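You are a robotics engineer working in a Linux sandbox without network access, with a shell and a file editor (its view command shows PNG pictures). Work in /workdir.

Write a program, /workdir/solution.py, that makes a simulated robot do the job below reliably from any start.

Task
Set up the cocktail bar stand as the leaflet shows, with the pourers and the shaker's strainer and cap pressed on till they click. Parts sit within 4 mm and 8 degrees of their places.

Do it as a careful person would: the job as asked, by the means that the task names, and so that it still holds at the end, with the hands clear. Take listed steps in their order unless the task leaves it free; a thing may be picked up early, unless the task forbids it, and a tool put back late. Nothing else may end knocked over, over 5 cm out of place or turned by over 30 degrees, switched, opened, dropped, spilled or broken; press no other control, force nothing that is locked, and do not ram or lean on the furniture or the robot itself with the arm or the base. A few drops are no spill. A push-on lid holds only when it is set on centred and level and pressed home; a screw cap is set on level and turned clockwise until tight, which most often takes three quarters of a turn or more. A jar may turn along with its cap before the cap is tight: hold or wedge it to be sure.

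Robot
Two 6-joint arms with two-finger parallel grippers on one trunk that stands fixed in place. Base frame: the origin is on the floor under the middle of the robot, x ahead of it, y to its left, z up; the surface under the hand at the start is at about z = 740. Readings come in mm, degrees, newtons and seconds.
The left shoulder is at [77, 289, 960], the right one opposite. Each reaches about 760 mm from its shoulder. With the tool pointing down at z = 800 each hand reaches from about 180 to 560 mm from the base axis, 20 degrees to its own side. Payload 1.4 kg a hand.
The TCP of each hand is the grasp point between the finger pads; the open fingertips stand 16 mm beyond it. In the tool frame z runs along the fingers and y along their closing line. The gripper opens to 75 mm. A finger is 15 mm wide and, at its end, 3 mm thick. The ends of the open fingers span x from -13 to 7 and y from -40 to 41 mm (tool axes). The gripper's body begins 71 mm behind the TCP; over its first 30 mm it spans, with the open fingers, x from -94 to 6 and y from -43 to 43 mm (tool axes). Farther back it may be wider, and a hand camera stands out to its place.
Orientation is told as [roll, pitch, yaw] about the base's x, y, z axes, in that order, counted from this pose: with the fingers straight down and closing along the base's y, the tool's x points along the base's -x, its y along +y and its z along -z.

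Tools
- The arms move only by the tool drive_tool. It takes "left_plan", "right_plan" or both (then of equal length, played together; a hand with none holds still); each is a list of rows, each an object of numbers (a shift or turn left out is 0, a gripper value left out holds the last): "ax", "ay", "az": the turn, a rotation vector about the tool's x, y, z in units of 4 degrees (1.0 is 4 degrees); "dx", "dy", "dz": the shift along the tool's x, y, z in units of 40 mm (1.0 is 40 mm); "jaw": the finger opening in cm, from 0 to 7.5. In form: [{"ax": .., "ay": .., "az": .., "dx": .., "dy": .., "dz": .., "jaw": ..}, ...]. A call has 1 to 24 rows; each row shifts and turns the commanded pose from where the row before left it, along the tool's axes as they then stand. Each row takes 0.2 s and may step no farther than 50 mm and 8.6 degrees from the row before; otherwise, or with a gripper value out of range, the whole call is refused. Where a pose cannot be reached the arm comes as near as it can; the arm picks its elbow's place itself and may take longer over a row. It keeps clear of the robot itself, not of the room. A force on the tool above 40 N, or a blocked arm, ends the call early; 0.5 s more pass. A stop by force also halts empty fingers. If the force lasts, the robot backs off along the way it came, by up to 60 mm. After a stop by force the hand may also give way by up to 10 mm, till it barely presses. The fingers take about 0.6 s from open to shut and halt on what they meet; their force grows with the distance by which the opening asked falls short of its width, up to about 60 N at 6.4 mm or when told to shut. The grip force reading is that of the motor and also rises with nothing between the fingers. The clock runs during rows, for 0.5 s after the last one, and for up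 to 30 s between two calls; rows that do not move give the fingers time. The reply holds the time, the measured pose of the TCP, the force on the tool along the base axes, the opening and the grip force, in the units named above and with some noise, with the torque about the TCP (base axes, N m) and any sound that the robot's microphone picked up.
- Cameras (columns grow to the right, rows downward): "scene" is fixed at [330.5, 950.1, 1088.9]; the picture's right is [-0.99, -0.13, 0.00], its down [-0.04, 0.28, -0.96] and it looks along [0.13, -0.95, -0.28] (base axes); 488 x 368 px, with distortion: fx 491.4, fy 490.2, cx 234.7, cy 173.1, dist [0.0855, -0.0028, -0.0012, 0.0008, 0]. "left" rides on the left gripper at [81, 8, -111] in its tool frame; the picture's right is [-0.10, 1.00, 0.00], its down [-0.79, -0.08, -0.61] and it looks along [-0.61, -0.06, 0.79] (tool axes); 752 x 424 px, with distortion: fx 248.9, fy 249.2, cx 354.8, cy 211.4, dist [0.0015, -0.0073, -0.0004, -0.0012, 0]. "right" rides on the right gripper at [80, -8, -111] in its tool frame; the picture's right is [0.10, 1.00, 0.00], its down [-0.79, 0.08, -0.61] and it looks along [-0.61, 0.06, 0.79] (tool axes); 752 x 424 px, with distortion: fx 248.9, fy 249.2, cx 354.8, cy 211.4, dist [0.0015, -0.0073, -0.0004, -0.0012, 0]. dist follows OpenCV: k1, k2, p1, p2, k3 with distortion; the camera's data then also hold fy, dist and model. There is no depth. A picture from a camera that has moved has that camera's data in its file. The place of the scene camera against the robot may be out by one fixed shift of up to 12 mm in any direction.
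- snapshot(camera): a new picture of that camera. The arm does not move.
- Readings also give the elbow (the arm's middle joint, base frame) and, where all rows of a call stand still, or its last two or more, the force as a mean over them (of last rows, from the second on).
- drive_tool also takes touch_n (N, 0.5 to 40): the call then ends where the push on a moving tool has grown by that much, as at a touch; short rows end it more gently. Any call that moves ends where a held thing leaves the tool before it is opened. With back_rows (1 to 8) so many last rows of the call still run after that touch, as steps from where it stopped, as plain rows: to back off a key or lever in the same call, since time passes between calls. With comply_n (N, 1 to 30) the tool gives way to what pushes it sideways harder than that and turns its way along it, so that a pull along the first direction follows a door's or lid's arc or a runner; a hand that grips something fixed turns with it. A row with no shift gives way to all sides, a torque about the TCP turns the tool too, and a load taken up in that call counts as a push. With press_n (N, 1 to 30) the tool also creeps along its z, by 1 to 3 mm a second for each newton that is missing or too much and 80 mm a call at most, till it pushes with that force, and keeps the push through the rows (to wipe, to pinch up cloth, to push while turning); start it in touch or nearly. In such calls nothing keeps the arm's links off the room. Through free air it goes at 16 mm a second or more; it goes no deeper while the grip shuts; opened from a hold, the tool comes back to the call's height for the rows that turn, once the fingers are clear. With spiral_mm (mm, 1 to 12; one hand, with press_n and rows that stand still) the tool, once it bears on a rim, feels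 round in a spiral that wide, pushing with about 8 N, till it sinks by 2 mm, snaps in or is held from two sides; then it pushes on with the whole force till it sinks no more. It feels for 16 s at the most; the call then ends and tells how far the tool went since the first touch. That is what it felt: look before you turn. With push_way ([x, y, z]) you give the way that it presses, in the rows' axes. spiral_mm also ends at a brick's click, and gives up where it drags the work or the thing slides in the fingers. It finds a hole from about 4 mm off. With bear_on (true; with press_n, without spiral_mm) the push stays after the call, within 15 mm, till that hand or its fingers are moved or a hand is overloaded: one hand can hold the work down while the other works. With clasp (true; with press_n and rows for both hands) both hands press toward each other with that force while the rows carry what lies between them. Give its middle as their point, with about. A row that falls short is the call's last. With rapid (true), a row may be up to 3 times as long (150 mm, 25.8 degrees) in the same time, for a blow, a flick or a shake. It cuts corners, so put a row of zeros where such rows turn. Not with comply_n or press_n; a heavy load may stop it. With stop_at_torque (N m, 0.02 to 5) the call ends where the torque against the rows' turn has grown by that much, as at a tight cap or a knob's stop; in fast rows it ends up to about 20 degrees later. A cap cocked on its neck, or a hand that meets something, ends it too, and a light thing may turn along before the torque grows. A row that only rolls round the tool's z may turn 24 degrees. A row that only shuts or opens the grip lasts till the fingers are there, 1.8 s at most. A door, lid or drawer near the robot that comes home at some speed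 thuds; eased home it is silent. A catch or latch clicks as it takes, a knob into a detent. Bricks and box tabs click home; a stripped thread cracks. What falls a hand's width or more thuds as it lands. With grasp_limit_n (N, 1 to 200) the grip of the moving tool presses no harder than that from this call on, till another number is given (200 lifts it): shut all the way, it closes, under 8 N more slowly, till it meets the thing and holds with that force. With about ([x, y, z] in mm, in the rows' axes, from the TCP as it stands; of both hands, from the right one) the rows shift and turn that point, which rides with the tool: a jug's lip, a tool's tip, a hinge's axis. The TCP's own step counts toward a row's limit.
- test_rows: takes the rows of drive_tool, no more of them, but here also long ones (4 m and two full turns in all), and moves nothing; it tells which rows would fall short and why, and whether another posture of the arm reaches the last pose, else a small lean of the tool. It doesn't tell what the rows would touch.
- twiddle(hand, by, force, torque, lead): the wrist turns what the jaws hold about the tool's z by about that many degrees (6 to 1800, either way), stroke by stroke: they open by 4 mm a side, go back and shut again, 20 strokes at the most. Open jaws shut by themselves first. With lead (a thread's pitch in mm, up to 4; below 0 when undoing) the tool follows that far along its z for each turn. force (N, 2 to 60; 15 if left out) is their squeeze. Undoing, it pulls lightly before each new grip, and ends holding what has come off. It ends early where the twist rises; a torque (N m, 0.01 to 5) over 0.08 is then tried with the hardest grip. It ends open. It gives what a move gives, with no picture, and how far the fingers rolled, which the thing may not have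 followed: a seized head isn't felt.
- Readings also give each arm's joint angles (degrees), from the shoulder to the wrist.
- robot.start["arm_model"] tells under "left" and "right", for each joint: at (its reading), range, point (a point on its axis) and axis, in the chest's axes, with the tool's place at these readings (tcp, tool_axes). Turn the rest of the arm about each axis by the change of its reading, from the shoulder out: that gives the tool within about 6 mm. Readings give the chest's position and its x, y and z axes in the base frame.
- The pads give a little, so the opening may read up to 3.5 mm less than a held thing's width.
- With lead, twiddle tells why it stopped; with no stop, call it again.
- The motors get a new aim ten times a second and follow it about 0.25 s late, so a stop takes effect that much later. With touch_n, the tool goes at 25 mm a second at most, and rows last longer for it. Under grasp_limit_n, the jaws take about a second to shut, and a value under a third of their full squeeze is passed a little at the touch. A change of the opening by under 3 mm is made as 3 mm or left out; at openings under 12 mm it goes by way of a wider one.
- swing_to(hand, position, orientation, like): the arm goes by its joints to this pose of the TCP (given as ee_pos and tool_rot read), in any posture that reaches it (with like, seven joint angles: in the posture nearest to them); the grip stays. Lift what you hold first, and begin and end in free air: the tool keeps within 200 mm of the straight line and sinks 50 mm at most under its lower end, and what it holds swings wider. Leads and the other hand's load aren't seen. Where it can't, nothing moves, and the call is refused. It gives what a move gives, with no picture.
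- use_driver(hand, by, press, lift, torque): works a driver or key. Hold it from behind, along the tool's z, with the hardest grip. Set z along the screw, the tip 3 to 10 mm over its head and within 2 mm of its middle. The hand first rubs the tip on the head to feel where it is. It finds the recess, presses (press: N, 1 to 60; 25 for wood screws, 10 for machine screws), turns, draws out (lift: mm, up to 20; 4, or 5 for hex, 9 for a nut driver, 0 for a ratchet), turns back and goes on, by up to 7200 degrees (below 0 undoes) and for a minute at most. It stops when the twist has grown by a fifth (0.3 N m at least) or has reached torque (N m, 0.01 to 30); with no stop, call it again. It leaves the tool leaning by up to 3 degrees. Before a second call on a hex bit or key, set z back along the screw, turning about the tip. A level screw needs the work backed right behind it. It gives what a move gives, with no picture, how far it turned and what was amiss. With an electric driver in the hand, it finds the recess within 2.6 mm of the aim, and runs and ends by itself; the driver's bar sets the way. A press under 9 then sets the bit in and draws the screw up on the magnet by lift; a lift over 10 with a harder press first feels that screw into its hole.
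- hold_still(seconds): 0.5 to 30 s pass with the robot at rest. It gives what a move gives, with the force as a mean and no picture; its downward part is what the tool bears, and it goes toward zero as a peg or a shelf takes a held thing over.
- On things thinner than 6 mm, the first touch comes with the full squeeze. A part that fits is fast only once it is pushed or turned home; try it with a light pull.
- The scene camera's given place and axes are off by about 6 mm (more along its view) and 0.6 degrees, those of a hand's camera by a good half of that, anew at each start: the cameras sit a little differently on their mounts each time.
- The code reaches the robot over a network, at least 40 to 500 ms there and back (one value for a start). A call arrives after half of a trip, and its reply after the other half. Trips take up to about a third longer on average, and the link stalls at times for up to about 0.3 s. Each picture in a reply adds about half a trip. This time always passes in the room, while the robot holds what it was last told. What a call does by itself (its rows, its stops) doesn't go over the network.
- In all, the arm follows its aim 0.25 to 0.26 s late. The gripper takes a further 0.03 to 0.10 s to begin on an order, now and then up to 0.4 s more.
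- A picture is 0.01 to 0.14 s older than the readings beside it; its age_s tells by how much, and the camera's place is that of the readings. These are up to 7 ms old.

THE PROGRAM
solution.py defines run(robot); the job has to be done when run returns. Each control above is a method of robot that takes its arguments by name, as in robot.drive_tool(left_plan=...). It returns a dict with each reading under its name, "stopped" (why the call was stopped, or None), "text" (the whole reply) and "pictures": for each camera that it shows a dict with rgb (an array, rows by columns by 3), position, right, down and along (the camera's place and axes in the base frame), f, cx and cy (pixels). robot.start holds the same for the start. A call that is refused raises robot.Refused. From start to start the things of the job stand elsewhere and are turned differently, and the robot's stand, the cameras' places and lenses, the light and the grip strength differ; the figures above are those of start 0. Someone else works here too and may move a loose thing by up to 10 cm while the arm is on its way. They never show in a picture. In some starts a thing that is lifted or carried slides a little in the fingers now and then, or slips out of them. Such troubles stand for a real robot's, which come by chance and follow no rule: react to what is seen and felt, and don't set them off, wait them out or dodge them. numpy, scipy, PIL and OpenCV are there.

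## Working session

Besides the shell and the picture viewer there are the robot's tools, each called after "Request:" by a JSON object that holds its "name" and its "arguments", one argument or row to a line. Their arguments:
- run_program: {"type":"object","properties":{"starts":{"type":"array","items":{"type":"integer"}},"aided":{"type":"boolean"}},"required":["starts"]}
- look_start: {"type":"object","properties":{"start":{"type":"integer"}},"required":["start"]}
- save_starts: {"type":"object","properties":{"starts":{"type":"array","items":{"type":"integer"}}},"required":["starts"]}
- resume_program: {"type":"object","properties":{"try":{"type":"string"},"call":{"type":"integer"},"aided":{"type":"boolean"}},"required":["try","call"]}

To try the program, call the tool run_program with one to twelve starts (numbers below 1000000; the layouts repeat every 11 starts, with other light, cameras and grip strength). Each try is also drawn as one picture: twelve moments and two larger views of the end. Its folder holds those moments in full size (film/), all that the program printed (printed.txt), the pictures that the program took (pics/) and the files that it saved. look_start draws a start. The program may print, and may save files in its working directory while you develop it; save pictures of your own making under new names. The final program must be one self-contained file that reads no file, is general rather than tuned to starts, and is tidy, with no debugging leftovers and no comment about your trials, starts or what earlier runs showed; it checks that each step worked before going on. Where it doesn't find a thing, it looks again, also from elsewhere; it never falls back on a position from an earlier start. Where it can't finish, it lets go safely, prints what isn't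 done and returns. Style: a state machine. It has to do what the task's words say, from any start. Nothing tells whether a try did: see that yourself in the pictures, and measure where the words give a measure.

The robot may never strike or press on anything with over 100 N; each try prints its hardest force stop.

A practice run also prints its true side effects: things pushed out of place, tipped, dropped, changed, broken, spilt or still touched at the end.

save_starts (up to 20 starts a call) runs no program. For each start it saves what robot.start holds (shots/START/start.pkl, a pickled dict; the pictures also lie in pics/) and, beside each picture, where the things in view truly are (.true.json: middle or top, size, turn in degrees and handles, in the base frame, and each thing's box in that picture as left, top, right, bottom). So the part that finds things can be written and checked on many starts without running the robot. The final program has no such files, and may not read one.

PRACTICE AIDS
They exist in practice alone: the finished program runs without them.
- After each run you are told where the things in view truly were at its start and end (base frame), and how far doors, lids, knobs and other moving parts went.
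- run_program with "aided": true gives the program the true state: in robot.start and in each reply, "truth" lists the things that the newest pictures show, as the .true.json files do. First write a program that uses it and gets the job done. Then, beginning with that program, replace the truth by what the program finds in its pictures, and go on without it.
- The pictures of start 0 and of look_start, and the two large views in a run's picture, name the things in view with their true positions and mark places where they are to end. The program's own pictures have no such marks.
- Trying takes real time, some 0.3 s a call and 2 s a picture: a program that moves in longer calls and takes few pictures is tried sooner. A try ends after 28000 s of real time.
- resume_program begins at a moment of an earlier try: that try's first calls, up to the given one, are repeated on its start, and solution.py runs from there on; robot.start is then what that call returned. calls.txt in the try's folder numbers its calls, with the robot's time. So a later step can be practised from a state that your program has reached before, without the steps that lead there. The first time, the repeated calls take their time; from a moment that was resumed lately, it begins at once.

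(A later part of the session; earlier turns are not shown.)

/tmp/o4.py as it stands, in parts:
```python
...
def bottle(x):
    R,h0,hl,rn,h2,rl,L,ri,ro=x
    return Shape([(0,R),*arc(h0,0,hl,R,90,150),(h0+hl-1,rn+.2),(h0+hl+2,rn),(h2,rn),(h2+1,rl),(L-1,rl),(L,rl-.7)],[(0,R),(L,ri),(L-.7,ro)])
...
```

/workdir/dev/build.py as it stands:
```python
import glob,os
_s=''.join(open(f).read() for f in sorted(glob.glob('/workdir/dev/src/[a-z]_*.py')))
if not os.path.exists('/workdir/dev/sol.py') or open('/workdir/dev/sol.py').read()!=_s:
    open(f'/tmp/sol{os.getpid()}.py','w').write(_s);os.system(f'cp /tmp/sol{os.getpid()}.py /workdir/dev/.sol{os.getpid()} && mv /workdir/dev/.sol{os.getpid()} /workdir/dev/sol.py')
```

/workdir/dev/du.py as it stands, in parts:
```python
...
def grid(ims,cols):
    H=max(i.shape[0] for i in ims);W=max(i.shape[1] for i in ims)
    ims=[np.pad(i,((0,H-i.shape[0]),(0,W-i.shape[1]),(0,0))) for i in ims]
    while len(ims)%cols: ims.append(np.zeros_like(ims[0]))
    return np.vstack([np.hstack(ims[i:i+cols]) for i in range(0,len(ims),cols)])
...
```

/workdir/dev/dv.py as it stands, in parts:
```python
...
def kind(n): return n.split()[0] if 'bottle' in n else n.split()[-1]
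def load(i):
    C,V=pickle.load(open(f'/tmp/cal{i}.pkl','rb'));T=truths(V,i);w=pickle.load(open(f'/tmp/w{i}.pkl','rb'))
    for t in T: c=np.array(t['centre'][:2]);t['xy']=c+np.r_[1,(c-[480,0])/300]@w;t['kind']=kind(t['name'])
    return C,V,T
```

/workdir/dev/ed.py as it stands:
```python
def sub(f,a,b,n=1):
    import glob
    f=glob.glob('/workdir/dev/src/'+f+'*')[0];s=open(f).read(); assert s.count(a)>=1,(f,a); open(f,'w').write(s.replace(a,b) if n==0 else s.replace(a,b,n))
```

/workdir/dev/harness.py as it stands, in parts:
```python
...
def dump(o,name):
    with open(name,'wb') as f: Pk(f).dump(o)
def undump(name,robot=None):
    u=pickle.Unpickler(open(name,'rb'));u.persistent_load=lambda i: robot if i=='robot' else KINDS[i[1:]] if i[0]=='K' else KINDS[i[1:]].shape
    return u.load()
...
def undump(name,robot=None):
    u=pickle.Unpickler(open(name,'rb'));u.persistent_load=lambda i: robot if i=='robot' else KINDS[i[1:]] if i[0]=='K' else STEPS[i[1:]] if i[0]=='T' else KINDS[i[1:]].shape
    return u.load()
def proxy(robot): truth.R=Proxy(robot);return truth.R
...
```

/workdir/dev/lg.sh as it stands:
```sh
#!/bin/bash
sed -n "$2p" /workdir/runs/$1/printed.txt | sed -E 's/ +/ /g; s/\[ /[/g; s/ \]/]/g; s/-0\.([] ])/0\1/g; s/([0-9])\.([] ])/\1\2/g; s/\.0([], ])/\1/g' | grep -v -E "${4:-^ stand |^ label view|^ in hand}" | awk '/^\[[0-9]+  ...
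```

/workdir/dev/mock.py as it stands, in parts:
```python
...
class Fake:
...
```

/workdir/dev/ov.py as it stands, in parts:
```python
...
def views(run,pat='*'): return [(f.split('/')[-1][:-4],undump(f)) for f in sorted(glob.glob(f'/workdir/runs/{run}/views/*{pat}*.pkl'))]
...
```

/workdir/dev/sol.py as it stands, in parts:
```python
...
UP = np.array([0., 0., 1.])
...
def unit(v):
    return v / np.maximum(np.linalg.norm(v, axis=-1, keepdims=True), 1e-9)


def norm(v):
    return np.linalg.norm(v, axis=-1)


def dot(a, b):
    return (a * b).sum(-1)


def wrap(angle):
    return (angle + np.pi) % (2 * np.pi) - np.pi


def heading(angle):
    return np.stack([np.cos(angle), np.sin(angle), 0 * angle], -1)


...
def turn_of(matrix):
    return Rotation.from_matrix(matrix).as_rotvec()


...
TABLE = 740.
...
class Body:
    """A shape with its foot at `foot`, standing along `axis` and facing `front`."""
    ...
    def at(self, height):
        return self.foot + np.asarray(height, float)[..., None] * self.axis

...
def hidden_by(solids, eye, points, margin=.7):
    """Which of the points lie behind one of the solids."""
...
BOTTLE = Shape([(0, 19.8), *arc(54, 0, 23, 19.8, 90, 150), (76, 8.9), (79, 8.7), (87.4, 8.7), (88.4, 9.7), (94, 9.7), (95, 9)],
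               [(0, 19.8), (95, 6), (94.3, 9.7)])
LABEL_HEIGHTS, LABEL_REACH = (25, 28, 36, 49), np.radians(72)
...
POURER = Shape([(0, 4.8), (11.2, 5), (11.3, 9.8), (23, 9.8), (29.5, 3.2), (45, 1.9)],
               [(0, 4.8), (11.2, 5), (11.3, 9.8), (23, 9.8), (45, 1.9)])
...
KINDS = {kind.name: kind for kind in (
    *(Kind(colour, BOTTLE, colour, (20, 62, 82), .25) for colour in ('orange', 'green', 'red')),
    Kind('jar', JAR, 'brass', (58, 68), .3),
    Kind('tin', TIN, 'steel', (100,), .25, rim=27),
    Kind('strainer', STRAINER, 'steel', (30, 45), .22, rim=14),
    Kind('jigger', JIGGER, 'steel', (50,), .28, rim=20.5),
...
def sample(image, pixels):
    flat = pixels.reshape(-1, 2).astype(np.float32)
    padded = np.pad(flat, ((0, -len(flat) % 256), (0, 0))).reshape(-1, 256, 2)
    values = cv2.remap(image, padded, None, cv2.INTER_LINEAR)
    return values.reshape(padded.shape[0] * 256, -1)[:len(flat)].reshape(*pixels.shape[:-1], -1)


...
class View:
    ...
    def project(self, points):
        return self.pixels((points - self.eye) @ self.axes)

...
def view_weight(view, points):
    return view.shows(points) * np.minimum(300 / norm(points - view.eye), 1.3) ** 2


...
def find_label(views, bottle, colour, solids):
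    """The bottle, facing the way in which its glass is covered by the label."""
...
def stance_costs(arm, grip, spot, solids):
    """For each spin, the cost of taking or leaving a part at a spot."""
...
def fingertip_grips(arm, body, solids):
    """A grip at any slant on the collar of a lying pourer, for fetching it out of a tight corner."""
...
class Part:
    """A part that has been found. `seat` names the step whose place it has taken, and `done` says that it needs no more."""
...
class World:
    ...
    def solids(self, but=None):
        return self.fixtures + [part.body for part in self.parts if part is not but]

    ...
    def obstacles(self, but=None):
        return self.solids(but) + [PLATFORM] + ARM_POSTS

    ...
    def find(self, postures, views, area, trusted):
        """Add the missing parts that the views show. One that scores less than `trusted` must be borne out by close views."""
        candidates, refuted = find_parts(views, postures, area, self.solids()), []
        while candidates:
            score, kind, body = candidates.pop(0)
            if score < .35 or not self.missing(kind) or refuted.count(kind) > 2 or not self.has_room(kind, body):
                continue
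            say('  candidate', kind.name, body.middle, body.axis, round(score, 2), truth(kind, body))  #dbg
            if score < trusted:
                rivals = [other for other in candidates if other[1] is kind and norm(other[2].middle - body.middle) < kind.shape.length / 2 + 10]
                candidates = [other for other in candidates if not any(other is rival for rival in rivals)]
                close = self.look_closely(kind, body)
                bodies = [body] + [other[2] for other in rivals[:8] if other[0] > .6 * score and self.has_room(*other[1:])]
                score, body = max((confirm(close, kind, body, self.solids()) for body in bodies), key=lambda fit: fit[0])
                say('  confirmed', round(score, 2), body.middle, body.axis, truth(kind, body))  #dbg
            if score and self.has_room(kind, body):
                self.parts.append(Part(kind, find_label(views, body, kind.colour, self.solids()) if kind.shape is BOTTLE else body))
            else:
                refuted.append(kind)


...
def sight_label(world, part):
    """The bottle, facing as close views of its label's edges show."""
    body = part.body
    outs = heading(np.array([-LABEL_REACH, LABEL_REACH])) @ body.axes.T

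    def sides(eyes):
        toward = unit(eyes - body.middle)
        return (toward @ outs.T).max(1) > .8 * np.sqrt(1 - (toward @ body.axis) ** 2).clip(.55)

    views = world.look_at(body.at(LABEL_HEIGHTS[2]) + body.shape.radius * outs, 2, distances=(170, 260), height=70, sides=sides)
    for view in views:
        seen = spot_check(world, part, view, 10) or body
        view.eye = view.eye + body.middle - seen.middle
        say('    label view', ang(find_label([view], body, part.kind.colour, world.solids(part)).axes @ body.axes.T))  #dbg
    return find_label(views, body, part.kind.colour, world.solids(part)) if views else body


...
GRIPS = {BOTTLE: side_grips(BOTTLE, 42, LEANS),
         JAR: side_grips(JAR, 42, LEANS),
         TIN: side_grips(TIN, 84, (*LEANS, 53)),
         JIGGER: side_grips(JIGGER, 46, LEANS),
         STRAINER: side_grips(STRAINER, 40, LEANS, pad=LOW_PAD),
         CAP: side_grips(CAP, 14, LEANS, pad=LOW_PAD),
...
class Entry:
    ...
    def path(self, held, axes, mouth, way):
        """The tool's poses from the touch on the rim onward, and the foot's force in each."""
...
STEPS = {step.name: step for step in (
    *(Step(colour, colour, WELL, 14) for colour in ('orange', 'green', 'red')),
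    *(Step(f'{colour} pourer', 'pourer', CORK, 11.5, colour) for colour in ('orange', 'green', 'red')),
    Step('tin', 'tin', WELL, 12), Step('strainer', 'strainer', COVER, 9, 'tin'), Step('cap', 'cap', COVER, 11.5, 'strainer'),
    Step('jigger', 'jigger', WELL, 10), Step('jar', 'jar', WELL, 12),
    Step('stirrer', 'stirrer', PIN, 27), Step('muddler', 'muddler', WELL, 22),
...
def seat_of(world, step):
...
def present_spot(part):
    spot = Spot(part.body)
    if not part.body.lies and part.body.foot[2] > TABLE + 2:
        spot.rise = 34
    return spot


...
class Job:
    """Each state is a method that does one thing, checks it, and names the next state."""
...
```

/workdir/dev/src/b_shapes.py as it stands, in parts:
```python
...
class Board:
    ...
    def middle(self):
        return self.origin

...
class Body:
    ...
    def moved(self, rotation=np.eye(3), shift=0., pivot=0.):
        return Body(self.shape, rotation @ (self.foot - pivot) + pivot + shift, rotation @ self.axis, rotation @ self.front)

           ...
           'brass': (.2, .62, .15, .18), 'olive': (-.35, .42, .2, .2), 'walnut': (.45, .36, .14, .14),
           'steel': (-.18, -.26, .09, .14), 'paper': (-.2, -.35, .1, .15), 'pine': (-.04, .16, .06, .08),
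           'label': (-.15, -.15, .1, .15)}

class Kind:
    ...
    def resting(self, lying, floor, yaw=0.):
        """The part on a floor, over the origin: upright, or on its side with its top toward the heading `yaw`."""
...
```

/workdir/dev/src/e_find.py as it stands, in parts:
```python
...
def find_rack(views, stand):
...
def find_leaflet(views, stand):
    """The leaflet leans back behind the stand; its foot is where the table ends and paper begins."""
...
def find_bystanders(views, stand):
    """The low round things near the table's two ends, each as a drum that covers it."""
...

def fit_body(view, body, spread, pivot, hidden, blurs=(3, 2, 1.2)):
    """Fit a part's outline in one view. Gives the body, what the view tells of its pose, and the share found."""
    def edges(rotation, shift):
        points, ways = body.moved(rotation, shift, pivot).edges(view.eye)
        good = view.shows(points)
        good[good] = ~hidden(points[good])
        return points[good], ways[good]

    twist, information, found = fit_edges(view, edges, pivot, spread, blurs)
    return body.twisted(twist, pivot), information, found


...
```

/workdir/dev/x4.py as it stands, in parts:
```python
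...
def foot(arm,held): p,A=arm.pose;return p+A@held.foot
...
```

```bash
cd /workdir/dev; grep -n "label view" ../runs/037_start2/printed.txt | sed -n 1,40p | awk '{printf "%s%s ", $1,$NF}'; echo; ./lg.sh 037_start2 632,830 300 "^ label view|^ in hand"
```

```text
70:-2.] 72:-5.] 104:-2.] 106:0.] 111:3.] 113:1.] 135:-1.] 137:] 169:6.] 171:48.] 186:0.] 188:43.] 193:1.] 195:7.] 227:-1.] 229:-2.] 283:0.] 285:0.] 341:2.] 343:46.] 358:-71.] 360:-36.] 376:1.] 378:39.] 
 sight [4.9 12.3 -0.2] [0.5 1.6 -1.3] 0.2 0 T[51, 449, -24] z[740, 760] tilt90 yaw-24.0 | sight [6.7 2.7 2.1] [0.7 0.6 -17.9] 0.15 0.12 T[49, 457, -26] z[740, 760] tilt90 yaw-24.0 | sight [-7.6 16.5 -2.1] [1.9 1.8 -11.6] 0.15 -0.05 T[63, 443, -22] z[740, 760] tilt90 yaw-24.0 | sight [4.1 12.8 0.2] [
721 plan:tin cost 7.2 right axis [-0.7 0 -0.7] at [716.5 -389 789.8] |
721 approach: sight [1 0.8 -3] [0 0.1 0] 0.39 0.3 T[0, 2, 3] z[740, 840] tilt0 yaw153.0 |
723 grasp: at grip [-0.1 0.9 -0.7] [0.4 0.2 0.6] | closed 54.2 54.8 |
731 lift: held [-1 -0.8 0.8] [0.2 -0.6 -0.5] T[0, 2, 4] z[743, 846] tilt2 yaw153.0 |
733 carry: put cost 0.8 [536.6 -171 758] [0 0 1] |
735 insert: held [0.2 -0.7 0] [0.2 0.3 -0.4] T[-1, 3, 2] z[782, 885] tilt2 yaw154.0 | stand [-6 -5.6 -3] 0.23 | touch 0.8 way 0 [-2.4 -0.7 5] |
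743 withdraw:
745 insert: held [-2.6 0.3 -2.2] [-0.1 0.7 0.1] T[-2, 2, 3] z[775, 884] tilt8 yaw154.0 | stand [-3.2 -2.4 -3.4] 0.21 | touch 0.9 way 0 [-0.6 -0.8 7.7] |
754 withdraw:
756 insert: held [-3.7 0.4 -4.9] [-0.2 2.1 0.3] T[-2, 2, 3] z[778, 886] tilt8 yaw152.0 | stand [-5.3 -4.7 -3.7] 0.23 | touch 0.9 way 0 [-2.9 1.4 4.2] | held [-2.3 0.2 3] [-0.1 -2.9 0.2] T[-3, 1, 2] z[758, 860] tilt2 yaw152.0 | stand [-6.2 -4.4 -1.4] 0.21 | foot [6.2 1.4 -11] [-1.2, -1.2, 1.8] |
769 lower: held [0.1 0 -0.1] [0 0 0] T[-4, 1, 2] z[758, 859] tilt1 yaw151.0 | stand [-4.5 -2.2 -1.3] 0.25 | foot [-1.2 -7.8 -11.6] [-4.9, -1.8, 6.6] |
774 inspect: sight [-12.3 -9.9 -2.4] [-0.2 -0.1 0] 0.43 0.3 T[1, 1, 3] z[758, 858] tilt0 yaw151.0 |
775 make_sure: sight [-9.2 -8.1 -2] [0 0.1 0] 0.53 0.3 T[-2, -1, 2] z[758, 858] tilt0 yaw151.0 | sight [-1.9 -0.4 -1.3] [0.2 0.1 0] 0.44 0.3 T[-1, 0, 4] z[758, 858] tilt0 yaw151.0 | sight [2.7 -0.7 1.2] [-0.3 -0.1 0] 0.5 0.3 T[-3, 0, 2] z[758, 858] tilt0 yaw151.0 | make sure 1.46 [-8.3 -9.3 -2.2] |
782 plan:strainer cost 2.8 right axis [-0.3 0 -0.9] at [290.5 -212 762.5] |
782 approach: sight [-2.9 -0.1 -0.6] [0 0.1 0] 0.25 0.3 T[0, 0, 0] z[740, 785] tilt0 yaw37.0 |
784 grasp: at grip [-4.3 0 -3.2] [-0.6 1.7 0.2] | closed 29.1 28.0 |
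790 lift: held [-4.1 0.1 0] [0.2 -3.5 -0.2] T[1, 1, 0] z[760, 806] tilt0 yaw36.0 |
792 carry: put cost 2.5 [536.6 -171 848.6] [0 0 1] |
793 insert: held [-0.1 -0.1 0.1] [0.3 -0.2 -0.3] T[-1, 0, 0] z[877, 926] tilt3 yaw-24.0 | stand [-3.4 -1.9 -3.8] 0.24 | rim [0.7 -4.5 0] 0.19 | touch 0.8 way 1 [4.2 -0.1 6.2] |
800 withdraw:
802 insert: held [-1.4 0.3 -1.9] [-0.2 1.8 0.2] T[-2, 0, 4] z[871, 921] tilt4 yaw-24.0 | stand [-4.2 -1.6 -5.4] 0.23 | rim [0.3 -2 0] 0.12 | touch 1.1 way 0 [2.9 -0.3 7.7] |
813 withdraw:
815 insert: held [-2.2 -0.1 -2.4] [0 1.9 0.1] T[-4, -1, 7] z[872, 929] tilt9 yaw-24.0 | stand [-3.7 0.3 -2.8] 0.19 | rim [1.4 -4 0] 0.21 | touch 0.6 way 1 [0 -1.9 2.4] | held [-2.9 -0.3 -0.1] [0.2 -2.7 -0.2] T[-6, 0, 4] z[857, 905] tilt2 yaw-24.0 | stand [-2.5 0 -4.2] 0.21 | rim [0.1 0.5 0] 0.23 | f
825 withdraw:
827 insert: held [3.7 0.5 -0.9] [-0.5 5 0.6] T[-4, 1, 7] z[871, 918] tilt2 yaw-24.0 | stand [-4.5 -3.3 -4.1] 0.25 | rim [0.7 -4 0] 0.17 | touch 0.9 way -1 [-0.5 -0.9 0.7] | held [-0.1 0.2 -0.2] [-0.2 0.1 0.3] T[-4, 0, 5] z[857, 906] tilt2 yaw-25.0 | stand [-3.8 -1.6 -3.9] 0.22 | rim [0.6 -3 0] 0.11 
841 withdraw:
843 insert: held [0.2 0.2 -0.2] [-0.2 0.5 0.2] T[-4, -1, 6] z[873, 921] tilt2 yaw-25.0 | stand [-4.9 -1.8 -5.2] 0.22 | rim [2.1 -3.1 0] 0.12 | touch 0.7 way -1 [0.6 -1.5 2.5] | held [-0.4 -0.2 0] [0.1 -0.5 0] T[-4, 0, 5] z[857, 906] tilt3 yaw-25.0 | stand [-3.3 -1.4 -3.7] 0.23 | rim [0.6 -5 0] 0.18 
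856 withdraw:
858 insert: held [0.3 0.1 -0.1] [-0.1 0.3 0.1] T[-4, -1, 6] z[872, 919] tilt2 yaw-25.0 | stand [-3.8 -0.7 -3.6] 0.2 | rim [0.1 -2.5 0] 0.12 | touch 0.7 way 0 [5.2 1 3] | held [-0.3 0.1 -0.1] [-0.1 -0.3 0.1] T[-5, 1, 5] z[857, 906] tilt3 yaw-24.0 | stand [-3 -1.8 -3.9] 0.23 | rim [0.2 1.2 0] 0.1 | fo
869 withdraw:
871 insert: held [0.4 0 -0.2] [0 0.4 0] T[-4, -1, 5] z[873, 921] tilt2 yaw-24.0 | stand [-3.4 -1.3 -3.4] 0.2 | rim [-1 -5.8 0] 0.17 | touch 0.4 way 1 [1.6 -0.2 5.5] |
878 withdraw:TROUBLE strainer: the part does not go in |
880 try_again: held [-2.4 -0.4 -0.9] [0.5 -0.7 -0.7] T[-6, 0, 8] z[893, 951] tilt10 yaw-25.0 |
883 carry: put cost 1.7 [536.6 -171 848.6] [0 0 1] |
884 insert: held [0.6 0.2 -0.7] [-0.1 1.7 0.1] T[-6, 1, 7] z[884, 932] tilt2 yaw-44.0 | stand [-4 -3.6 -4.2] 0.19 | rim [-2.4 -4.1 0] 0.13 | touch 0.6 way 1 [2.5 -0.4 4.2] | held [0 0.2 -0.2] [-0.2 0.3 0.2] T[-6, 1, 6] z[857, 908] tilt4 yaw-45.0 | stand [-2.4 -3.2 -4.9] 0.15 | rim [-1 -2.5 0] 0.11 |
893 lower: held [-2 -0.5 0.2] [0.3 -2.3 -0.2] T[-7, 4, 6] z[857, 908] tilt4 yaw-44.0 | stand [-2.8 -2.9 -3.7] 0.16 | rim [0.4 1.5 0] 0.19 | foot [6 -1.2 0.9] [-3.2, -1.3, 4.7] |
895 withdraw:
897 insert: held [2.1 0.3 -0.4] [0 2.6 -0.1] T[-6, 1, 8] z[872, 923] tilt4 yaw-44.0 | stand [-3.9 -2.3 -4.9] 0.14 | rim [-0.5 -1.4 0] 0.13 | touch 3.2 way -1 [0.2 -1.3 -4.7] | held [0 0.3 -0.1] [-0.3 0 0.4] T[-5, 2, 6] z[857, 907] tilt4 yaw-44.0 | stand [-3.2 -2.9 -3.2] 0.16 |
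```

```bash
cd /workdir/dev; cat > tl.py <<'E'
import pickle,sys
L=pickle.load(open(f'/workdir/runs/{sys.argv[1]}/truthlog.pkl','rb'));last={}
for n,c,T in L:
    for name,p,tilt,yaw in T:
        if sys.argv[2] in name and last.get(name)!=(p,tilt,yaw) and int(sys.argv[3])<=n<=int(sys.argv[4]): print(n,[int(x) for x in p],tilt,int(yaw),end=' | ');last[name]=(p,tilt,yaw)
print()
E
python3 tl.py 037_start2 orange 0 3000 | cut -c1-900; python3 tl.py 037_start2 red 200 3000 | cut -c1-900; python3 -c "
import pickle
L=pickle.load(open('/workdir/runs/037_start2/truthlog.pkl','rb'));print({n for _,_,T in L for n,*_ in T})"; grep -n "^    stand" ../runs/037_start2/printed.txt | awk '{printf "%s ", $0}' | sed -E 's/ +/ /g; s/: stand//g' | cut -c1-1500
```

```text
0 [666, 161, 787] 0 -50 | 132 [666, 161, 788] 0 -50 | 133 [659, 163, 788] 2 -50 | 135 [532, 77, 831] 4 -91 | 137 [526, 72, 820] 3 -91 | 138 [530, 71, 821] 4 -91 | 139 [533, 72, 821] 4 -91 | 140 [536, 72, 823] 5 -90 | 141 [535, 73, 824] 5 -90 | 143 [534, 72, 827] 5 -90 | 145 [534, 72, 821] 4 -90 | 146 [534, 72, 818] 4 -90 | 147 [534, 73, 817] 4 -90 | 149 [536, 71, 804] 3 -91 | 151 [534, 72, 804] 1 -91 | 153 [534, 72, 804] 1 -90 | 154 [534, 73, 803] 0 -90 | 310 [533, 72, 804] 2 -91 | 312 [535, 73, 804] 0 -91 | 314 [535, 73, 804] 1 -91 | 315 [535, 73, 803] 0 -91 | 336 [535, 73, 804] 0 -91 | 337 [535, 73, 803] 0 -91 | 412 [536, 73, 804] 2 -89 | 416 [536, 73, 804] 1 -89 | 417 [536, 73, 804] 2 -89 | 418 [538, 75, 805] 6 -88 | 419 [538, 75, 805] 7 -88 | 436 [534, 73, 803] 0 -88 | 524 [531, 69, 804] 1 -88 | 525 [527, 63, 803] 0 -88 | 1272 [528, 63, 803] 0 -88 | 
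200 [492, 320, 787] 0 -82 | 259 [492, 320, 788] 0 -82 | 260 [488, 320, 802] 1 -82 | 261 [487, 320, 801] 2 -82 | 262 [570, -51, 919] 6 -90 | 263 [538, -53, 835] 7 -90 | 265 [531, -54, 820] 2 -90 | 266 [533, -54, 821] 3 -90 | 267 [535, -57, 823] 3 -90 | 268 [535, -58, 823] 3 -90 | 269 [533, -56, 822] 2 -90 | 270 [533, -56, 821] 2 -90 | 271 [533, -56, 823] 2 -90 | 272 [533, -56, 824] 2 -90 | 273 [533, -57, 818] 2 -90 | 274 [533, -56, 813] 2 -90 | 275 [539, -56, 805] 5 -89 | 277 [538, -56, 805] 4 -90 | 280 [535, -56, 804] 0 -90 | 281 [535, -55, 803] 0 -90 | 438 [536, -56, 804] 1 -90 | 441 [539, -58, 805] 7 -92 | 442 [539, -58, 805] 7 -93 | 514 [535, -57, 804] 2 -93 | 515 [535, -56, 803] 0 -93 | 524 [531, -59, 808] 1 -93 | 525 [527, -65, 803] 0 -93 | 
{'shaker strainer', 'orange bitters bottle', 'red bitters bottle', 'olive pick', 'steel stirrer', 'steel jigger', 'brass pourer', 'olive jar', 'shaker tin', 'green bitters bottle', 'wooden muddler'}
87 [-0.6 -1.2 -0.5] 0.53 91 [-1.9 -1.1 0.4] 0.42 96 [-1.8 -1.7 0.1] 0.36 152 [-3.2 0.3 -0.7] 0.41 156 [-3.1 0.5 0.3] 0.42 161 [-3.4 1.3 0.8] 0.41 210 [-1.9 -0.4 0.2] 0.31 214 [-1.3 -1.3 1.5] 0.28 219 [-2.1 -0.3 1. ] 0.29 247 [-5.4 -0.7 -2.6] 0.28 252 [-3.4 -0.3 -1.4] 0.22 258 [-4. -0.1 -1.6] 0.25 303 [-3.2 -0.9 -3.4] 0.32 308 [-3.9 0.9 -0.9] 0.32 314 [-3.9 1.1 0.1] 0.3 684 [-6. -5.6 -3. ] 0.23 690 [-3.2 -2.4 -3.4] 0.21 696 [-5.3 -4.7 -3.7] 0.23 700 [-6.2 -4.4 -1.4] 0.21 705 [-4.5 -2.2 -1.3] 0.25 731 [-3.4 -1.9 -3.8] 0.24 738 [-4.2 -1.6 -5.4] 0.23 745 [-3.7 0.3 -2.8] 0.19 750 [-2.5 0. -4.2] 0.21 757 [-4.5 -3.3 -4.1] 0.25 762 [-3.8 -1.6 -3.9] 0.22 769 [-4.9 -1.8 -5.2] 0.22 774 [-3.3 -1.4 -3.7] 0.23 781 [-3.8 -0.7 -3.6] 0.2 786 [-3. -1.8 -3.9] 0.23 793 [-3.4 -1.3 -3.4] 0.2 807 [-4. -3.6 -4.2] 0.19 812 [-2.4 -3.2 -4.9] 0.15 818 [-2.8 -2.9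 -3.7] 0.16 825 [-3.9 -2.3 -4.9] 0.14 830 [-3.2 -2.9 -3.2] 0.16 837 [-4.6 -4.3 -3.8] 0.17 842 [-3.8 -3.5 -3.4] 0.19 848 [-2.8 -2.9 -4.1] 0.19 894 [-4.3 -1.3 -4.6] 0.22 901 [-4.5 -0.3 -3.4] 0.18 906 [-5.1 -1.7 -3.4] 0.25 913 [-4.4 -1.4 -4.4] 0.15 920 [-5.3 -1.9 -4.6] 0.24 925 [-4.4 -1. -3.3] 0.25 932 [-4.4 -1. -4.4] 0.21 937 [-3.4 -0.9 -4.1] 0.24 944 [-3.8 -0.6 -2.7] 0.18 949 [-4.5 -2.6 -3.3] 0.23 956 [-3.6 -2.1 -4.4] 0.22 970 [-3.4 0.8 -3.5] 0.22 975 [-4.4 0.3 -4.4] 0.23 981 [-3.6 -1.6 -3.4] 0.15 1029 [-10.6 -8.2 2.7] 0.3 1035 [-5.3 -6.5 0.5] 0.17 1039 [-2.9 -6.5 -0.9] 0.15 1044 [-6.9 -7.5 0.5] 0.15 1050 [-5.4 -5.3 -0.9] 0.17 1056 [-5.2 -6.7 0.8]
```

```bash
cd /workdir/dev; sed -n '519,527p' ../runs/037_start2/calls.txt | cut -c1-260; cat src/g_room.py; ls ../runs/037_start2/pics | head -3;  ls ../runs/037_start2/pics | wc -l
```

```text
519 1051.7 s drive_tool
520 1053.8 s drive_tool
521 1055.1 s drive_tool
522 1056.1 s drive_tool
523 1061.8 s drive_tool
524 1064.0 s drive_tool
525 1069.8 s drive_tool
526 1072.8 s drive_tool
527 1073.0 s snapshot


# ---------------------------------------------------------------- keeping clear

# The robot's own body, with the margin that the robot keeps from it.
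PLATFORM = Board((400, 862, 92), {}).put(-28, 0, 0, floor=777)
ARM_POSTS = [Body(Shape([(0, 65), (290, 65)]), arm_base(side) - 105 * UP) for side in SIGN]
FAR = 40.


def clearance(solids, side, joints, tcp, axes, balls):
    """For each pose, the least distance (up to FAR) from the hand's balls to the solids, and to the table."""
    links = forward(side, joints)[2][:, 1:]
    centres = np.concatenate([tcp[:, None] + balls[:, :3] @ axes.transpose(0, 2, 1), links], 1)
    radii = np.r_[balls[:, 3], 48, 42]
    gaps = np.full(len(tcp), FAR)
    for solid in solids:
        pose, ball = np.nonzero(((centres - solid.middle) ** 2).sum(-1) < (solid.reach + FAR + radii) ** 2)
        np.minimum.at(gaps, pose, solid.distance(centres[pose, ball]) - radii[ball])
    return gaps, (centres[..., 2] - radii).min(1) - TABLE


def find_path(arm, goal, solids, balls, held=None):
    """Corners of a joint path that keeps clear, with a margin that grows away from its ends."""
    if not joint_room(goal) > -1:
        raise OutOfReach(f'a place is out of the {arm.side} arm\'s reach')
    ends = np.array([arm.read, goal])
    end_tcp, end_axes = arm.tool(ends)
    end_gaps, end_heights = clearance(solids, arm.side, ends, end_tcp, end_axes, balls)
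    cruise = np.clip(end_heights.min() - 5, 115, 165)

    def cost(paths):
        share = np.linspace(0, 1, 36 // (paths.shape[1] - 1) + 1)[1:, None]
        joints = (paths[:, :-1, None] * (1 - share) + paths[:, 1:, None] * share).reshape(-1, 6)
        tcp, axes = arm.tool(joints)
        gaps, heights = clearance(solids, arm.side, joints, tcp, axes, balls)
        away = tcp[:, None] - end_tcp
        short = ((end_gaps - 1 + .25 * norm(away)).min(1).clip(None, 30) - gaps).clip(0)
        # Away from its ends a path also clears a part that may have been moved since it was seen.
        short += .4 * ((end_heights - 2 + .8 * norm(away[..., :2])).min(1).clip(None, cruise) - heights).clip(0)
        if held is not None:
            short += 100 * ((end_axes @ held.axis)[:, 2].min() - .1 - (axes @ held.axis)[:, 2]).clip(0)
        short = short.reshape(len(paths), -1)
        return short.max(1) + short.mean(1), norm(np.diff(paths, axis=1) * [1, 1, 1, .5, .5, .3]).sum(1)

    best, (least, _) = ends, cost(ends[None])
    least = least[0]
    mean, spread = np.array([[0, 0, 60., 0]] * 2), np.array([[40, 40, 50, .15]] * 2)
    for _ in range(6):
        if least < 1:
            break
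        offsets = mean + spread * RNG.normal(size=(50, 2, 4))
        axes = turn((offsets[..., 3:] * end_axes[:, :, 1]).reshape(-1, 3)).reshape(-1, 2, 3, 3) @ end_axes
        corners = arm.joints_for(end_tcp + offsets[..., :3], axes)
        good = joint_room(corners).min(1) > 2
        if not good.any():
            mean, spread = .7 * mean, 1.2 * spread
            continue
        paths = np.array([[ends[0], *pair, ends[1]] for pair in corners[good]])
        short, length = cost(paths)
        order = np.argsort(short + length)
        if short[order[0]] < least:
            best, least = paths[order[0]], short[order[0]]
        mean = offsets[good][order[:5]].mean(0)
    if least > 15:
        raise OutOfReach(f'no clear way for the {arm.side} arm')
    return best[1:]
000_left.json
000_left.png
000_right.json
1088
```

```bash
cd /workdir/dev; grep -n "LABEL_" src/b_shapes.py; ls ../runs/037_start2/views | grep -i "sight_green\|sight_red\|sight_orange" | tr '\n' ' '; cat > t1.py <<'E'
from ov import *
L=views('037_start2','sight_green')+views('037_start2','sight_red')
L=[x for x in L if x[1].body.foot[2]>750]
ims=[]
for name,v in L[:16]:
    b=v.body;a,h=np.meshgrid(np.radians(np.arange(-180,180,1.1)),np.arange(80,0,-.42));out=heading(a)@np.array([[-1,0,0],[0,-1,0],[0,0,1.]]);P=b.foot+h[...,None]*UP+b.shape.radius*out
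    im=cv2.remap(v.rgb,v.project(P).astype(np.float32),None,cv2.INTER_CUBIC);im=(im*(dot(out,unit(v.eye-P))>0)[...,None]).astype(np.uint8)
    im[:6,len(a[0])//2]=255;cv2.putText(im,name[:3]+' '+str(v.call),(3,14),0,.45,(255,255,0));ims.append(im)
jpg(grid(ims,4))
E
./py t1.py
```

```text
240:LABEL_HEIGHTS, LABEL_REACH = (25, 28, 36, 49), np.radians(72)
004_sight_orange.pkl 005_sight_orange.pkl 006_sight_orange.pkl 040_sight_orange.pkl 041_sight_orange.pkl 042_sight_orange.pkl 047_sight_orange.pkl 048_sight_orange.pkl 049_sight_orange.pkl 050_sight_green.pkl 051_sight_green.pkl 052_sight_green.pkl 055_sight_green.pkl 056_sight_green.pkl 057_sight_green.pkl 058_sight_green.pkl 063_sight_green.pkl 064_sight_green.pkl 065_sight_green.pkl 066_sight_green.pkl 067_sight_green.pkl 068_sight_green.pkl 069_sight_green.pkl 070_sight_red.pkl 071_sight_red.pkl 072_sight_red.pkl 077_sight_red.pkl 078_sight_red.pkl 079_sight_red.pkl 088_sight_orange.pkl 089_sight_orange.pkl 098_sight_green.pkl 099_sight_green.pkl 100_sight_green.pkl 101_sight_green.pkl 102_sight_green.pkl 103_sight_green.pkl 104_sight_green.pkl 105_sight_green.pkl 106_sight_green.pkl 107_sight_green.pkl 
```

View /workdir/v/a.jpg

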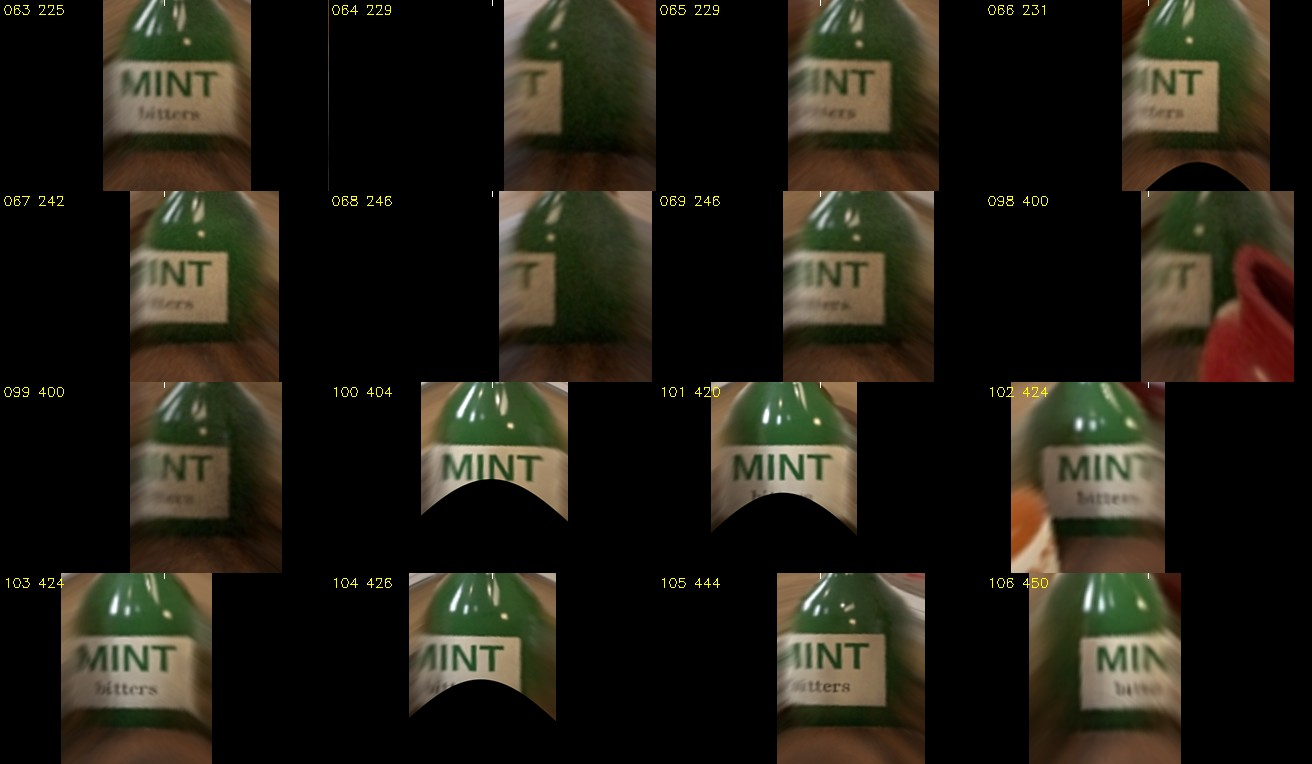

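```bash
cd /workdir/dev; python3 -c "
import pickle
L=pickle.load(open('/workdir/runs/037_start2/truthlog.pkl','rb'));print([(n,t[2]) for n,_,T in L for t in T if 'red b' in t[0] and 436<n<527])"
cat > t2.py <<'E'
from ov import *
import sol
def find_label2(views,bottle,solids,trust=0.):
    angles = np.radians(np.arange(360))
    out = heading(angles) @ bottle.axes.T
    points = bottle.at(np.r_[26:53:2, 17, 19, 58, 60, 62])[:, None] + bottle.shape.radius * out
    votes, weights = 0., .05
    for view in views:
        weight = view_weight(view, points[::6]) * (dot(out, unit(view.eye - points[::6])) - .2).clip(0) ** 2
        weight[weight > 0] *= ~hidden_by(solids, view.eye, points[::6][weight > 0],MARG)
        weight=weight.min(0)
        blue = np.log(sample(view.rgb, view.project(points))[..., 2] / view.wood[2] + EPS)
        d=np.percentile(blue[:-5], 65, axis=0) - np.percentile(blue[-5:], 30,axis=0)
        find_label2.d=d;find_label2.w=weight
        votes += weight * np.tanh((d - TH) / SC)
        weights += weight
    cover = np.tanh((LABEL_REACH - np.abs(wrap(angles[:, None] - angles))) / .05)
    score = cover @ (votes / weights) + .02 * np.cos(angles[:, None] - angles) @ (1 / (1 + weights))+trust*np.cos(angles)
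    return Body(bottle.shape, bottle.foot, bottle.axis, out[score.argmax()])
EPS,TH,SC,MARG=.05,.55,.25,3
if __name__=='__main__':
  S={c:[[],[]] for c in('orange','green','red')};E=[]
  for run in ('037_start0','037_start2','037_start3','037_start4'):
    for c in S:
        for name,v in views(run,'sight_'+c):
            t=[t for t in v.truth or [] if c in t['name']]
            if not t or t[0]['tilt']>2 or norm(np.array(t[0]['centre'])-v.body.middle)>12: continue
            b=Body(BOTTLE,v.body.foot,UP,heading(np.radians(t[0]['yaw']-90.)))
            n=find_label2([v],b,v.solids);d,w=find_label2.d,find_label2.w;a=np.abs(wrap(np.radians(np.arange(360))))*57.3
            S[c][0]+=list(d[(w>.05)&(a<60)]);S[c][1]+=list(d[(w>.05)&(a>85)])
            if max(w[62:82].min(),w[-82:-62].min())>.03:
                o=find_label([v],b,c,v.solids);E.append((*[np.degrees(turn_of(x.axes@b.axes.T)[2]) for x in (o,n)],run[-1],name))
  for c in S: print(c,[np.percentile(x,[1,5,25,50,75,95,99]) for x in S[c]])
  e=np.array([x[:2] for x in E]);print(len(e),np.percentile(np.abs(e),[50,80,95,100],axis=0).T,e.mean(0));print([x for x in E if abs(x[1])>7])
E
./py t2.py
```

```text
[(437, 0), (438, 1), (439, 1), (440, 1), (441, 7), (442, 7), (443, 7), (444, 7), (445, 7), (446, 7), (447, 7), (448, 7), (449, 7), (450, 7), (451, 7), (452, 7), (453, 7), (454, 7), (455, 7), (456, 7), (457, 7), (458, 7), (459, 7), (460, 7), (461, 7), (462, 7), (463, 7), (464, 7), (465, 7), (466, 7), (467, 7), (468, 7), (469, 7), (470, 7), (471, 7), (472, 7), (473, 7), (474, 7), (475, 7), (476, 7), (477, 7), (478, 7), (479, 7), (480, 7), (481, 7), (482, 7), (483, 7), (484, 7), (485, 7), (486, 7), (487, 7), (488, 7), (489, 7), (490, 7), (491, 7), (492, 7), (493, 7), (494, 7), (495, 7), (496, 7), (497, 7), (498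, 7), (499, 7), (500, 7), (501, 7), (502, 7), (503, 7), (504, 7), (505, 7), (506, 7), (507, 7), (508, 7), (509, 7), (510, 7), (511, 7), (512, 7), (513, 7), (514, 2), (515, 0), (516, 0), (517, 0), (518, 0), (519, 0), (520, 0), (521, 0), (522, 0), (523, 0), (524, 1), (525, 0), (526, 0)]
orange [array([1.1, 1.3, 1.7, 2.1, 2.4, 2.7, 2.8]), array([-0.2, -0.2, -0. ,  0.4,  0.7,  0.8,  1.4])]
green [array([0.8, 1. , 1.6, 1.8, 1.9, 2.2, 2.9]), array([-0.3, -0.1,  0.1,  0.1,  0.3,  0.9,  1.8])]
red [array([0.8, 1.3, 1.6, 2.1, 2.3, 2.5, 3.3]), array([-0.4, -0.2, -0. ,  0.1,  0.4,  0.9,  1.1])]
113 [[ 2.   7.  47.  85. ]
 [ 3.   9.  52.4 95. ]] [ 3.3 -3.8]
[(np.float64(-1.0000000000000029), np.float64(-80.99999999999999), '0', '062_sight_orange'), (np.float64(-1.9999999999999918), np.float64(-40.00000000000002), '0', '063_sight_orange'), (np.float64(-1.9999999999999918), np.float64(-45.00000000000002), '0', '064_sight_orange'), (np.float64(-1.9999999999999918), np.float64(-44.00000000000002), '0', '065_sight_orange'), (np.float64(-3.000000000000031), np.float64(-37.99999999999999), '0', '066_sight_orange'), (np.float64(-3.000000000000031), np.float64(-10.000000000000004), '0', '211_sight_orange'), (np.float64(-23.999999999999996), np.float64(-23.999999999999996), '0', '034_sight_green'), (np.float64(7.000000000000003), np.float64(22.0), '0', '039_sight_green'), (np.float64(-3.000000000000031), np.float64(-17.000000000000025), '0', '094_sight_red'), (np.float64(2.0), np.float64(-42.999999999999986), '2', '047_sight_orange'), (np.float64(-1.9999999999999918), np.float64(-48.00000000000002), '2', '048_sight_orange'), (np.float64(0.9999999999999998), np.float64(38.00000000000001), '2', '049_sight_orange'), (np.float64(-1.0000000000000027), np.float64(-62.000000000000036), '2', '088_sight_orange'),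 (np.float64(0.9999999999999998), np.float64(40.0), '2', '089_sight_orange'), (np.float64(0.9999999999999992), np.float64(91.00000000000001), '2', '064_sight_green'), (np.float64(0.9999999999999998), np.float64(67.00000000000003), '2', '068_sight_green'), (np.float64(43.99999999999999), np.float64(7.999999999999998), '2', '069_sight_green'), (np.float64(-3.000000000000031), np.float64(-46.00000000000001), '3', '030_sight_orange'), (np.float64(84.99999999999999), np.float64(-94.99999999999999), '3', '034_sight_green'), (np.float64(-1.0000000000000022), np.float64(-59.00000000000001), '3', '088_sight_green'), (np.float64(7.999999999999998), np.float64(9.0), '3', '160_sight_green'), (np.float64(-5.000000000000008), np.float64(-9.000000000000014), '3', '296_sight_green'), (np.float64(-4.0000000000000195), np.float64(-8.000000000000025), '3', '110_sight_red'), (np.float64(-1.9999999999999918), np.float64(-8.000000000000025), '4', '049_sight_orange'), (np.float64(-3.0000000000000315), np.float64(-8.000000000000025), '4', '079_sight_orange'), (np.float64(33.0), np.float64(20.0), '4', '060_sight_green'), (np.float64(-1.0000000000000027), np.float64(-10.000000000000005), '4', '061_sight_red'), (np.float64(0.0), np.float64(-9.000000000000014), '4', '063_sight_red')]
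```

```bash
cd /workdir/dev; sed -i 's/np.percentile(blue\[-5:\], 30,axis=0)/np.percentile(blue[-5:], PG,axis=0)/; s/^EPS,TH,SC,MARG=.*/EPS,TH,SC,MARG,PG=[float(x) for x in sys.argv[1:6]]/; s/;print(\[x for x in E if abs(x\[1\])>7\])/;print([(round(x[0]),round(x[1]),x[2],x[3][:3]) for x in E if abs(x[1])>7])/' t2.py; ./py t2.py .05 1.0 .3 3 30 | tail -3; ./py t2.py .05 .85 .3 3 50;  ./py t2.py .15 .65 .25 3 50
```

```text
113 [[  2.   7.  47.  85.]
 [  2.   4.  64. 137.]] [3.3 2.3]
[(-3, 74, '2', '051'), (-4, 73, '2', '056'), (-38, 137, '2', '057'), (85, -95, '3', '034'), (-1, -58, '3', '088'), (-2, 83, '4', '052'), (2, 101, '4', '062')]
orange [array([1. , 1.2, 1.5, 1.7, 1.9, 2.2, 2.3]), array([-0.9, -0.8, -0.3, -0.2, -0.1,  0. ,  0.1])]
green [array([0.7, 0.9, 1.1, 1.2, 1.3, 1.4, 1.4]), array([-0.7, -0.6, -0.3, -0.1,  0. ,  0.1,  0.2])]
red [array([0.5, 1.1, 1.4, 1.5, 1.6, 1.8, 1.8]), array([-1. , -0.8, -0.5, -0.4, -0.1,  0. ,  0.3])]
113 [[  2.   7.  47.  85.]
 [  2.   3.  15. 101.]] [3.3 1.7]
[(-3, 74, '2', '051'), (-4, 73, '2', '056'), (48, -11, '2', '099'), (85, -95, '3', '034'), (-2, 83, '4', '052'), (-37, 21, '4', '283'), (2, 101, '4', '062')]
orange [array([0.8, 1. , 1.3, 1.5, 1.7, 1.8, 1.9]), array([-0.7, -0.5, -0.2, -0.1, -0.1,  0. ,  0.1])]
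green [array([0.6, 0.7, 0.9, 1. , 1.1, 1.2, 1.2]), array([-0.5, -0.4, -0.2, -0.1,  0. ,  0.1,  0.2])]
red [array([0.4, 0.9, 1.2, 1.3, 1.4, 1.5, 1.5]), array([-0.6, -0.5, -0.4, -0.2, -0.1,  0. ,  0.3])]
113 [[  2.   7.  47.  85.]
 [  2.   3.   7. 101.]] [3.3 0.9]
[(-3, 74, '2', '051'), (-4, 73, '2', '056'), (48, -10, '2', '099'), (85, -95, '3', '034'), (-37, 16, '4', '283'), (2, 101, '4', '062')]
```

```bash
cd /workdir/dev; python3 - <<'E'
from ed import sub
import re
s=open('src/e_find.py').read()
i,j=s.index('def find_label'),s.index('def fit_body')
s=s[:i]+'''def find_label(views, bottle, solids, trust=0.):
    """The bottle, facing the way in which its side is paler than the glass above and below. `trust` is that in its old front."""
    angles = np.radians(np.arange(360))
    out = heading(angles) @ bottle.axes.T
    label, glass = (bottle.at(heights)[:, None] + bottle.shape.radius * out for heights in (LABEL_HEIGHTS, GLASS_HEIGHTS))
    votes, weights, points = 0., .05, label[::6]
    for view in views:
        weight = view_weight(view, points) * (dot(out, unit(view.eye - points)) - .2).clip(0) ** 2
        weight[weight > 0] *= ~hidden_by(solids, view.eye, points[weight > 0], 3)
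        inside, outside = (np.log(sample(view.rgb, view.project(rows))[..., 2] / view.wood[2] + .05) for rows in (label, glass))
        votes += weight.min(0) * np.tanh(4 * (np.percentile(inside, 65, axis=0) - np.median(outside, axis=0) - .55))
        weights += weight.min(0)
    cover = np.tanh((LABEL_REACH - np.abs(wrap(angles[:, None] - angles))) / .05)
    score = cover @ (votes / weights) + .02 * np.cos(angles[:, None] - angles) @ (1 / (1 + weights)) + trust * np.cos(angles)
    return Body(bottle.shape, bottle.foot, bottle.axis, out[score.argmax()])


'''+s[j:]
open('src/e_find.py','w').write(s)
sub('b',"LABEL_HEIGHTS, LABEL_REACH = (25, 28, 36, 49), np.radians(72)","LABEL_HEIGHTS, GLASS_HEIGHTS, LABEL_REACH = np.arange(26, 53, 2), (17, 19, 58, 60, 62), np.radians(72)")
sub('b',""", 'pine': (-.04, .16, .06, .08),
           'label': (-.15, -.15, .1, .15)}""",", 'pine': (-.04, .16, .06, .08)}")
sub('i',"find_label(views, body, kind.colour, self.solids())","find_label(views, body, self.solids())")
sub('j',"body.at(LABEL_HEIGHTS[2])","body.at(LABEL_HEIGHTS.mean())")
sub('j',"find_label([view], body, part.kind.colour, world.solids(part))","find_label([view], body, world.solids(part), 4)")
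sub('j',"return find_label(views, body, part.kind.colour, world.solids(part)) if views else body","return find_label(views, body, world.solids(part), 4) if views else body")
E
cat > mw.py <<'E'
"""offline worlds from truth"""
from dv import *
import harness,mock
from harness import dump,undump
def mkworld(i):
    f=f'/tmp/fix{i}.pkl';F=mock.Fake(i);R=harness.proxy(F);job=Job(R);w=job.world
    if not os.path.exists(f):
        C,V,T=load(i);st=C.stand;fx=[st,find_rack(V,st),find_leaflet(V,st),*find_bystanders(V,st)]
        L={v.side:copy.copy(v) for v in V}
        for v in L.values(): v.cache={}
        C.sightings=None;dump((C,fx,T,L),f)
    C,fx,T,L=undump(f);w.calibration=C;w.stand,w.rack,w.leaflet=fx[:3];w.fixtures=fx;w.lenses=L
    for a in w.arms: a.calibration=C
    for t in T:
        k=KINDS.get(t['kind'])
        if k:
            b=k.resting(k.lies,TABLE if k.lies else k.floor,np.radians(t['yaw']));b=b.moved(shift=np.r_[t['xy']-b.middle[:2],0])
            if k.shape is BOTTLE: b=Body(BOTTLE,b.foot,UP,heading(np.radians(t['yaw']-90.)))
            w.parts.append(Part(k,b))
    return job,w
def fill(w,names):
    for n in names:
        st=STEPS[n];p=next((p for p in w.parts if p.kind is st.kind and not p.seat),None) if st.kind.count==1 else None
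        if p is None: p=Part(st.kind,None);p.body=seat_of(w,st).body;w.parts.append(p)
        p.body=seat_of(w,st).body;p.seat=n
if __name__=='__main__':
  sol.say=lambda *a:0
  for i in map(int,sys.argv[1:]):
    job,w=mkworld(i);out=[]
    loose=[p for p in w.parts if p.kind.shape is not BOTTLE]
    def pick(p):
        sol_=w.obstacles(p);g=GRIPS[p.kind.shape]
        c=min(stance_costs(a,x,present_spot(p),sol_).min() for a in w.arms for x in g)
        if p.kind.shape is POURER and c>8: c=min([c]+[stance_costs(a,x,present_spot(p),sol_).min() for a in w.arms for x in fingertip_grips(a,p.body,sol_)])
        return c
    now=[pick(p) for p in loose];names=list(STEPS);later=[None]*len(loose)
    for n in names:
        for k,p in enumerate(loose):
            if p.kind is STEPS[n].kind: later[k]=pick(p)
        fill(w,[n])
    print(i,'stand',w.stand.origin[:2].round(),[(p.kind.name,*p.body.middle[:2].round().astype(int).tolist(),round(a,1).item(),round(b,1).item()) for p,a,b in zip(loose,now,later) if max(a,b)>6],flush=True)
E
export OMP_NUM_THREADS=1 OPENBLAS_NUM_THREADS=1; python3 build.py; time (./py mw.py 0 1 2 3 4 5 > /tmp/a.txt 2>&1 & sleep 5; ./py mw.py 6 7 8 9 10 > /tmp/b.txt 2>&1; wait); cat /tmp/a.txt /tmp/b.txt | cut -c1-400
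```

```text
0 stand [448.  50.] [('pourer', 602, -221, 6.7, 6.7)]
1 stand [441.  -4.] []
2 stand [503. -51.] [('pourer', 610, -45, 10.2, 16.2)]
3 stand [458.  -3.] [('pourer', 624, -447, 6.7, 6.7), ('pourer', 565, -102, 6.7, 6.6)]
4 stand [447. 149.] [('pourer', 603, 119, 5.7, 7.2)]
5 stand [494. 143.] [('pourer', 491, -62, 7.2, 7.2)]
6 stand [499.  54.] [('pourer', 631, -40, 6.4, 6.4), ('pourer', 664, -285, 9.7, 10.7)]
7 stand [499.  50.] [('pourer', 655, -378, 34.7, 45.1)]
8 stand [497.  96.] [('pourer', 647, 37, 7.0, 7.1), ('pourer', 633, -316, 6.7, 6.8)]
9 stand [498. 102.] [('pourer', 606, -49, 14.7, 14.7)]
10 stand [549.  99.] [('pourer', 406, 53, 6.4, 5.7), ('pourer', 652, -17, 25.1, 25.2), ('pourer', 701, -257, 16.7, 18.4)]
real	0m57.842s
user	1m37.605s
sys	0m0.626s
```

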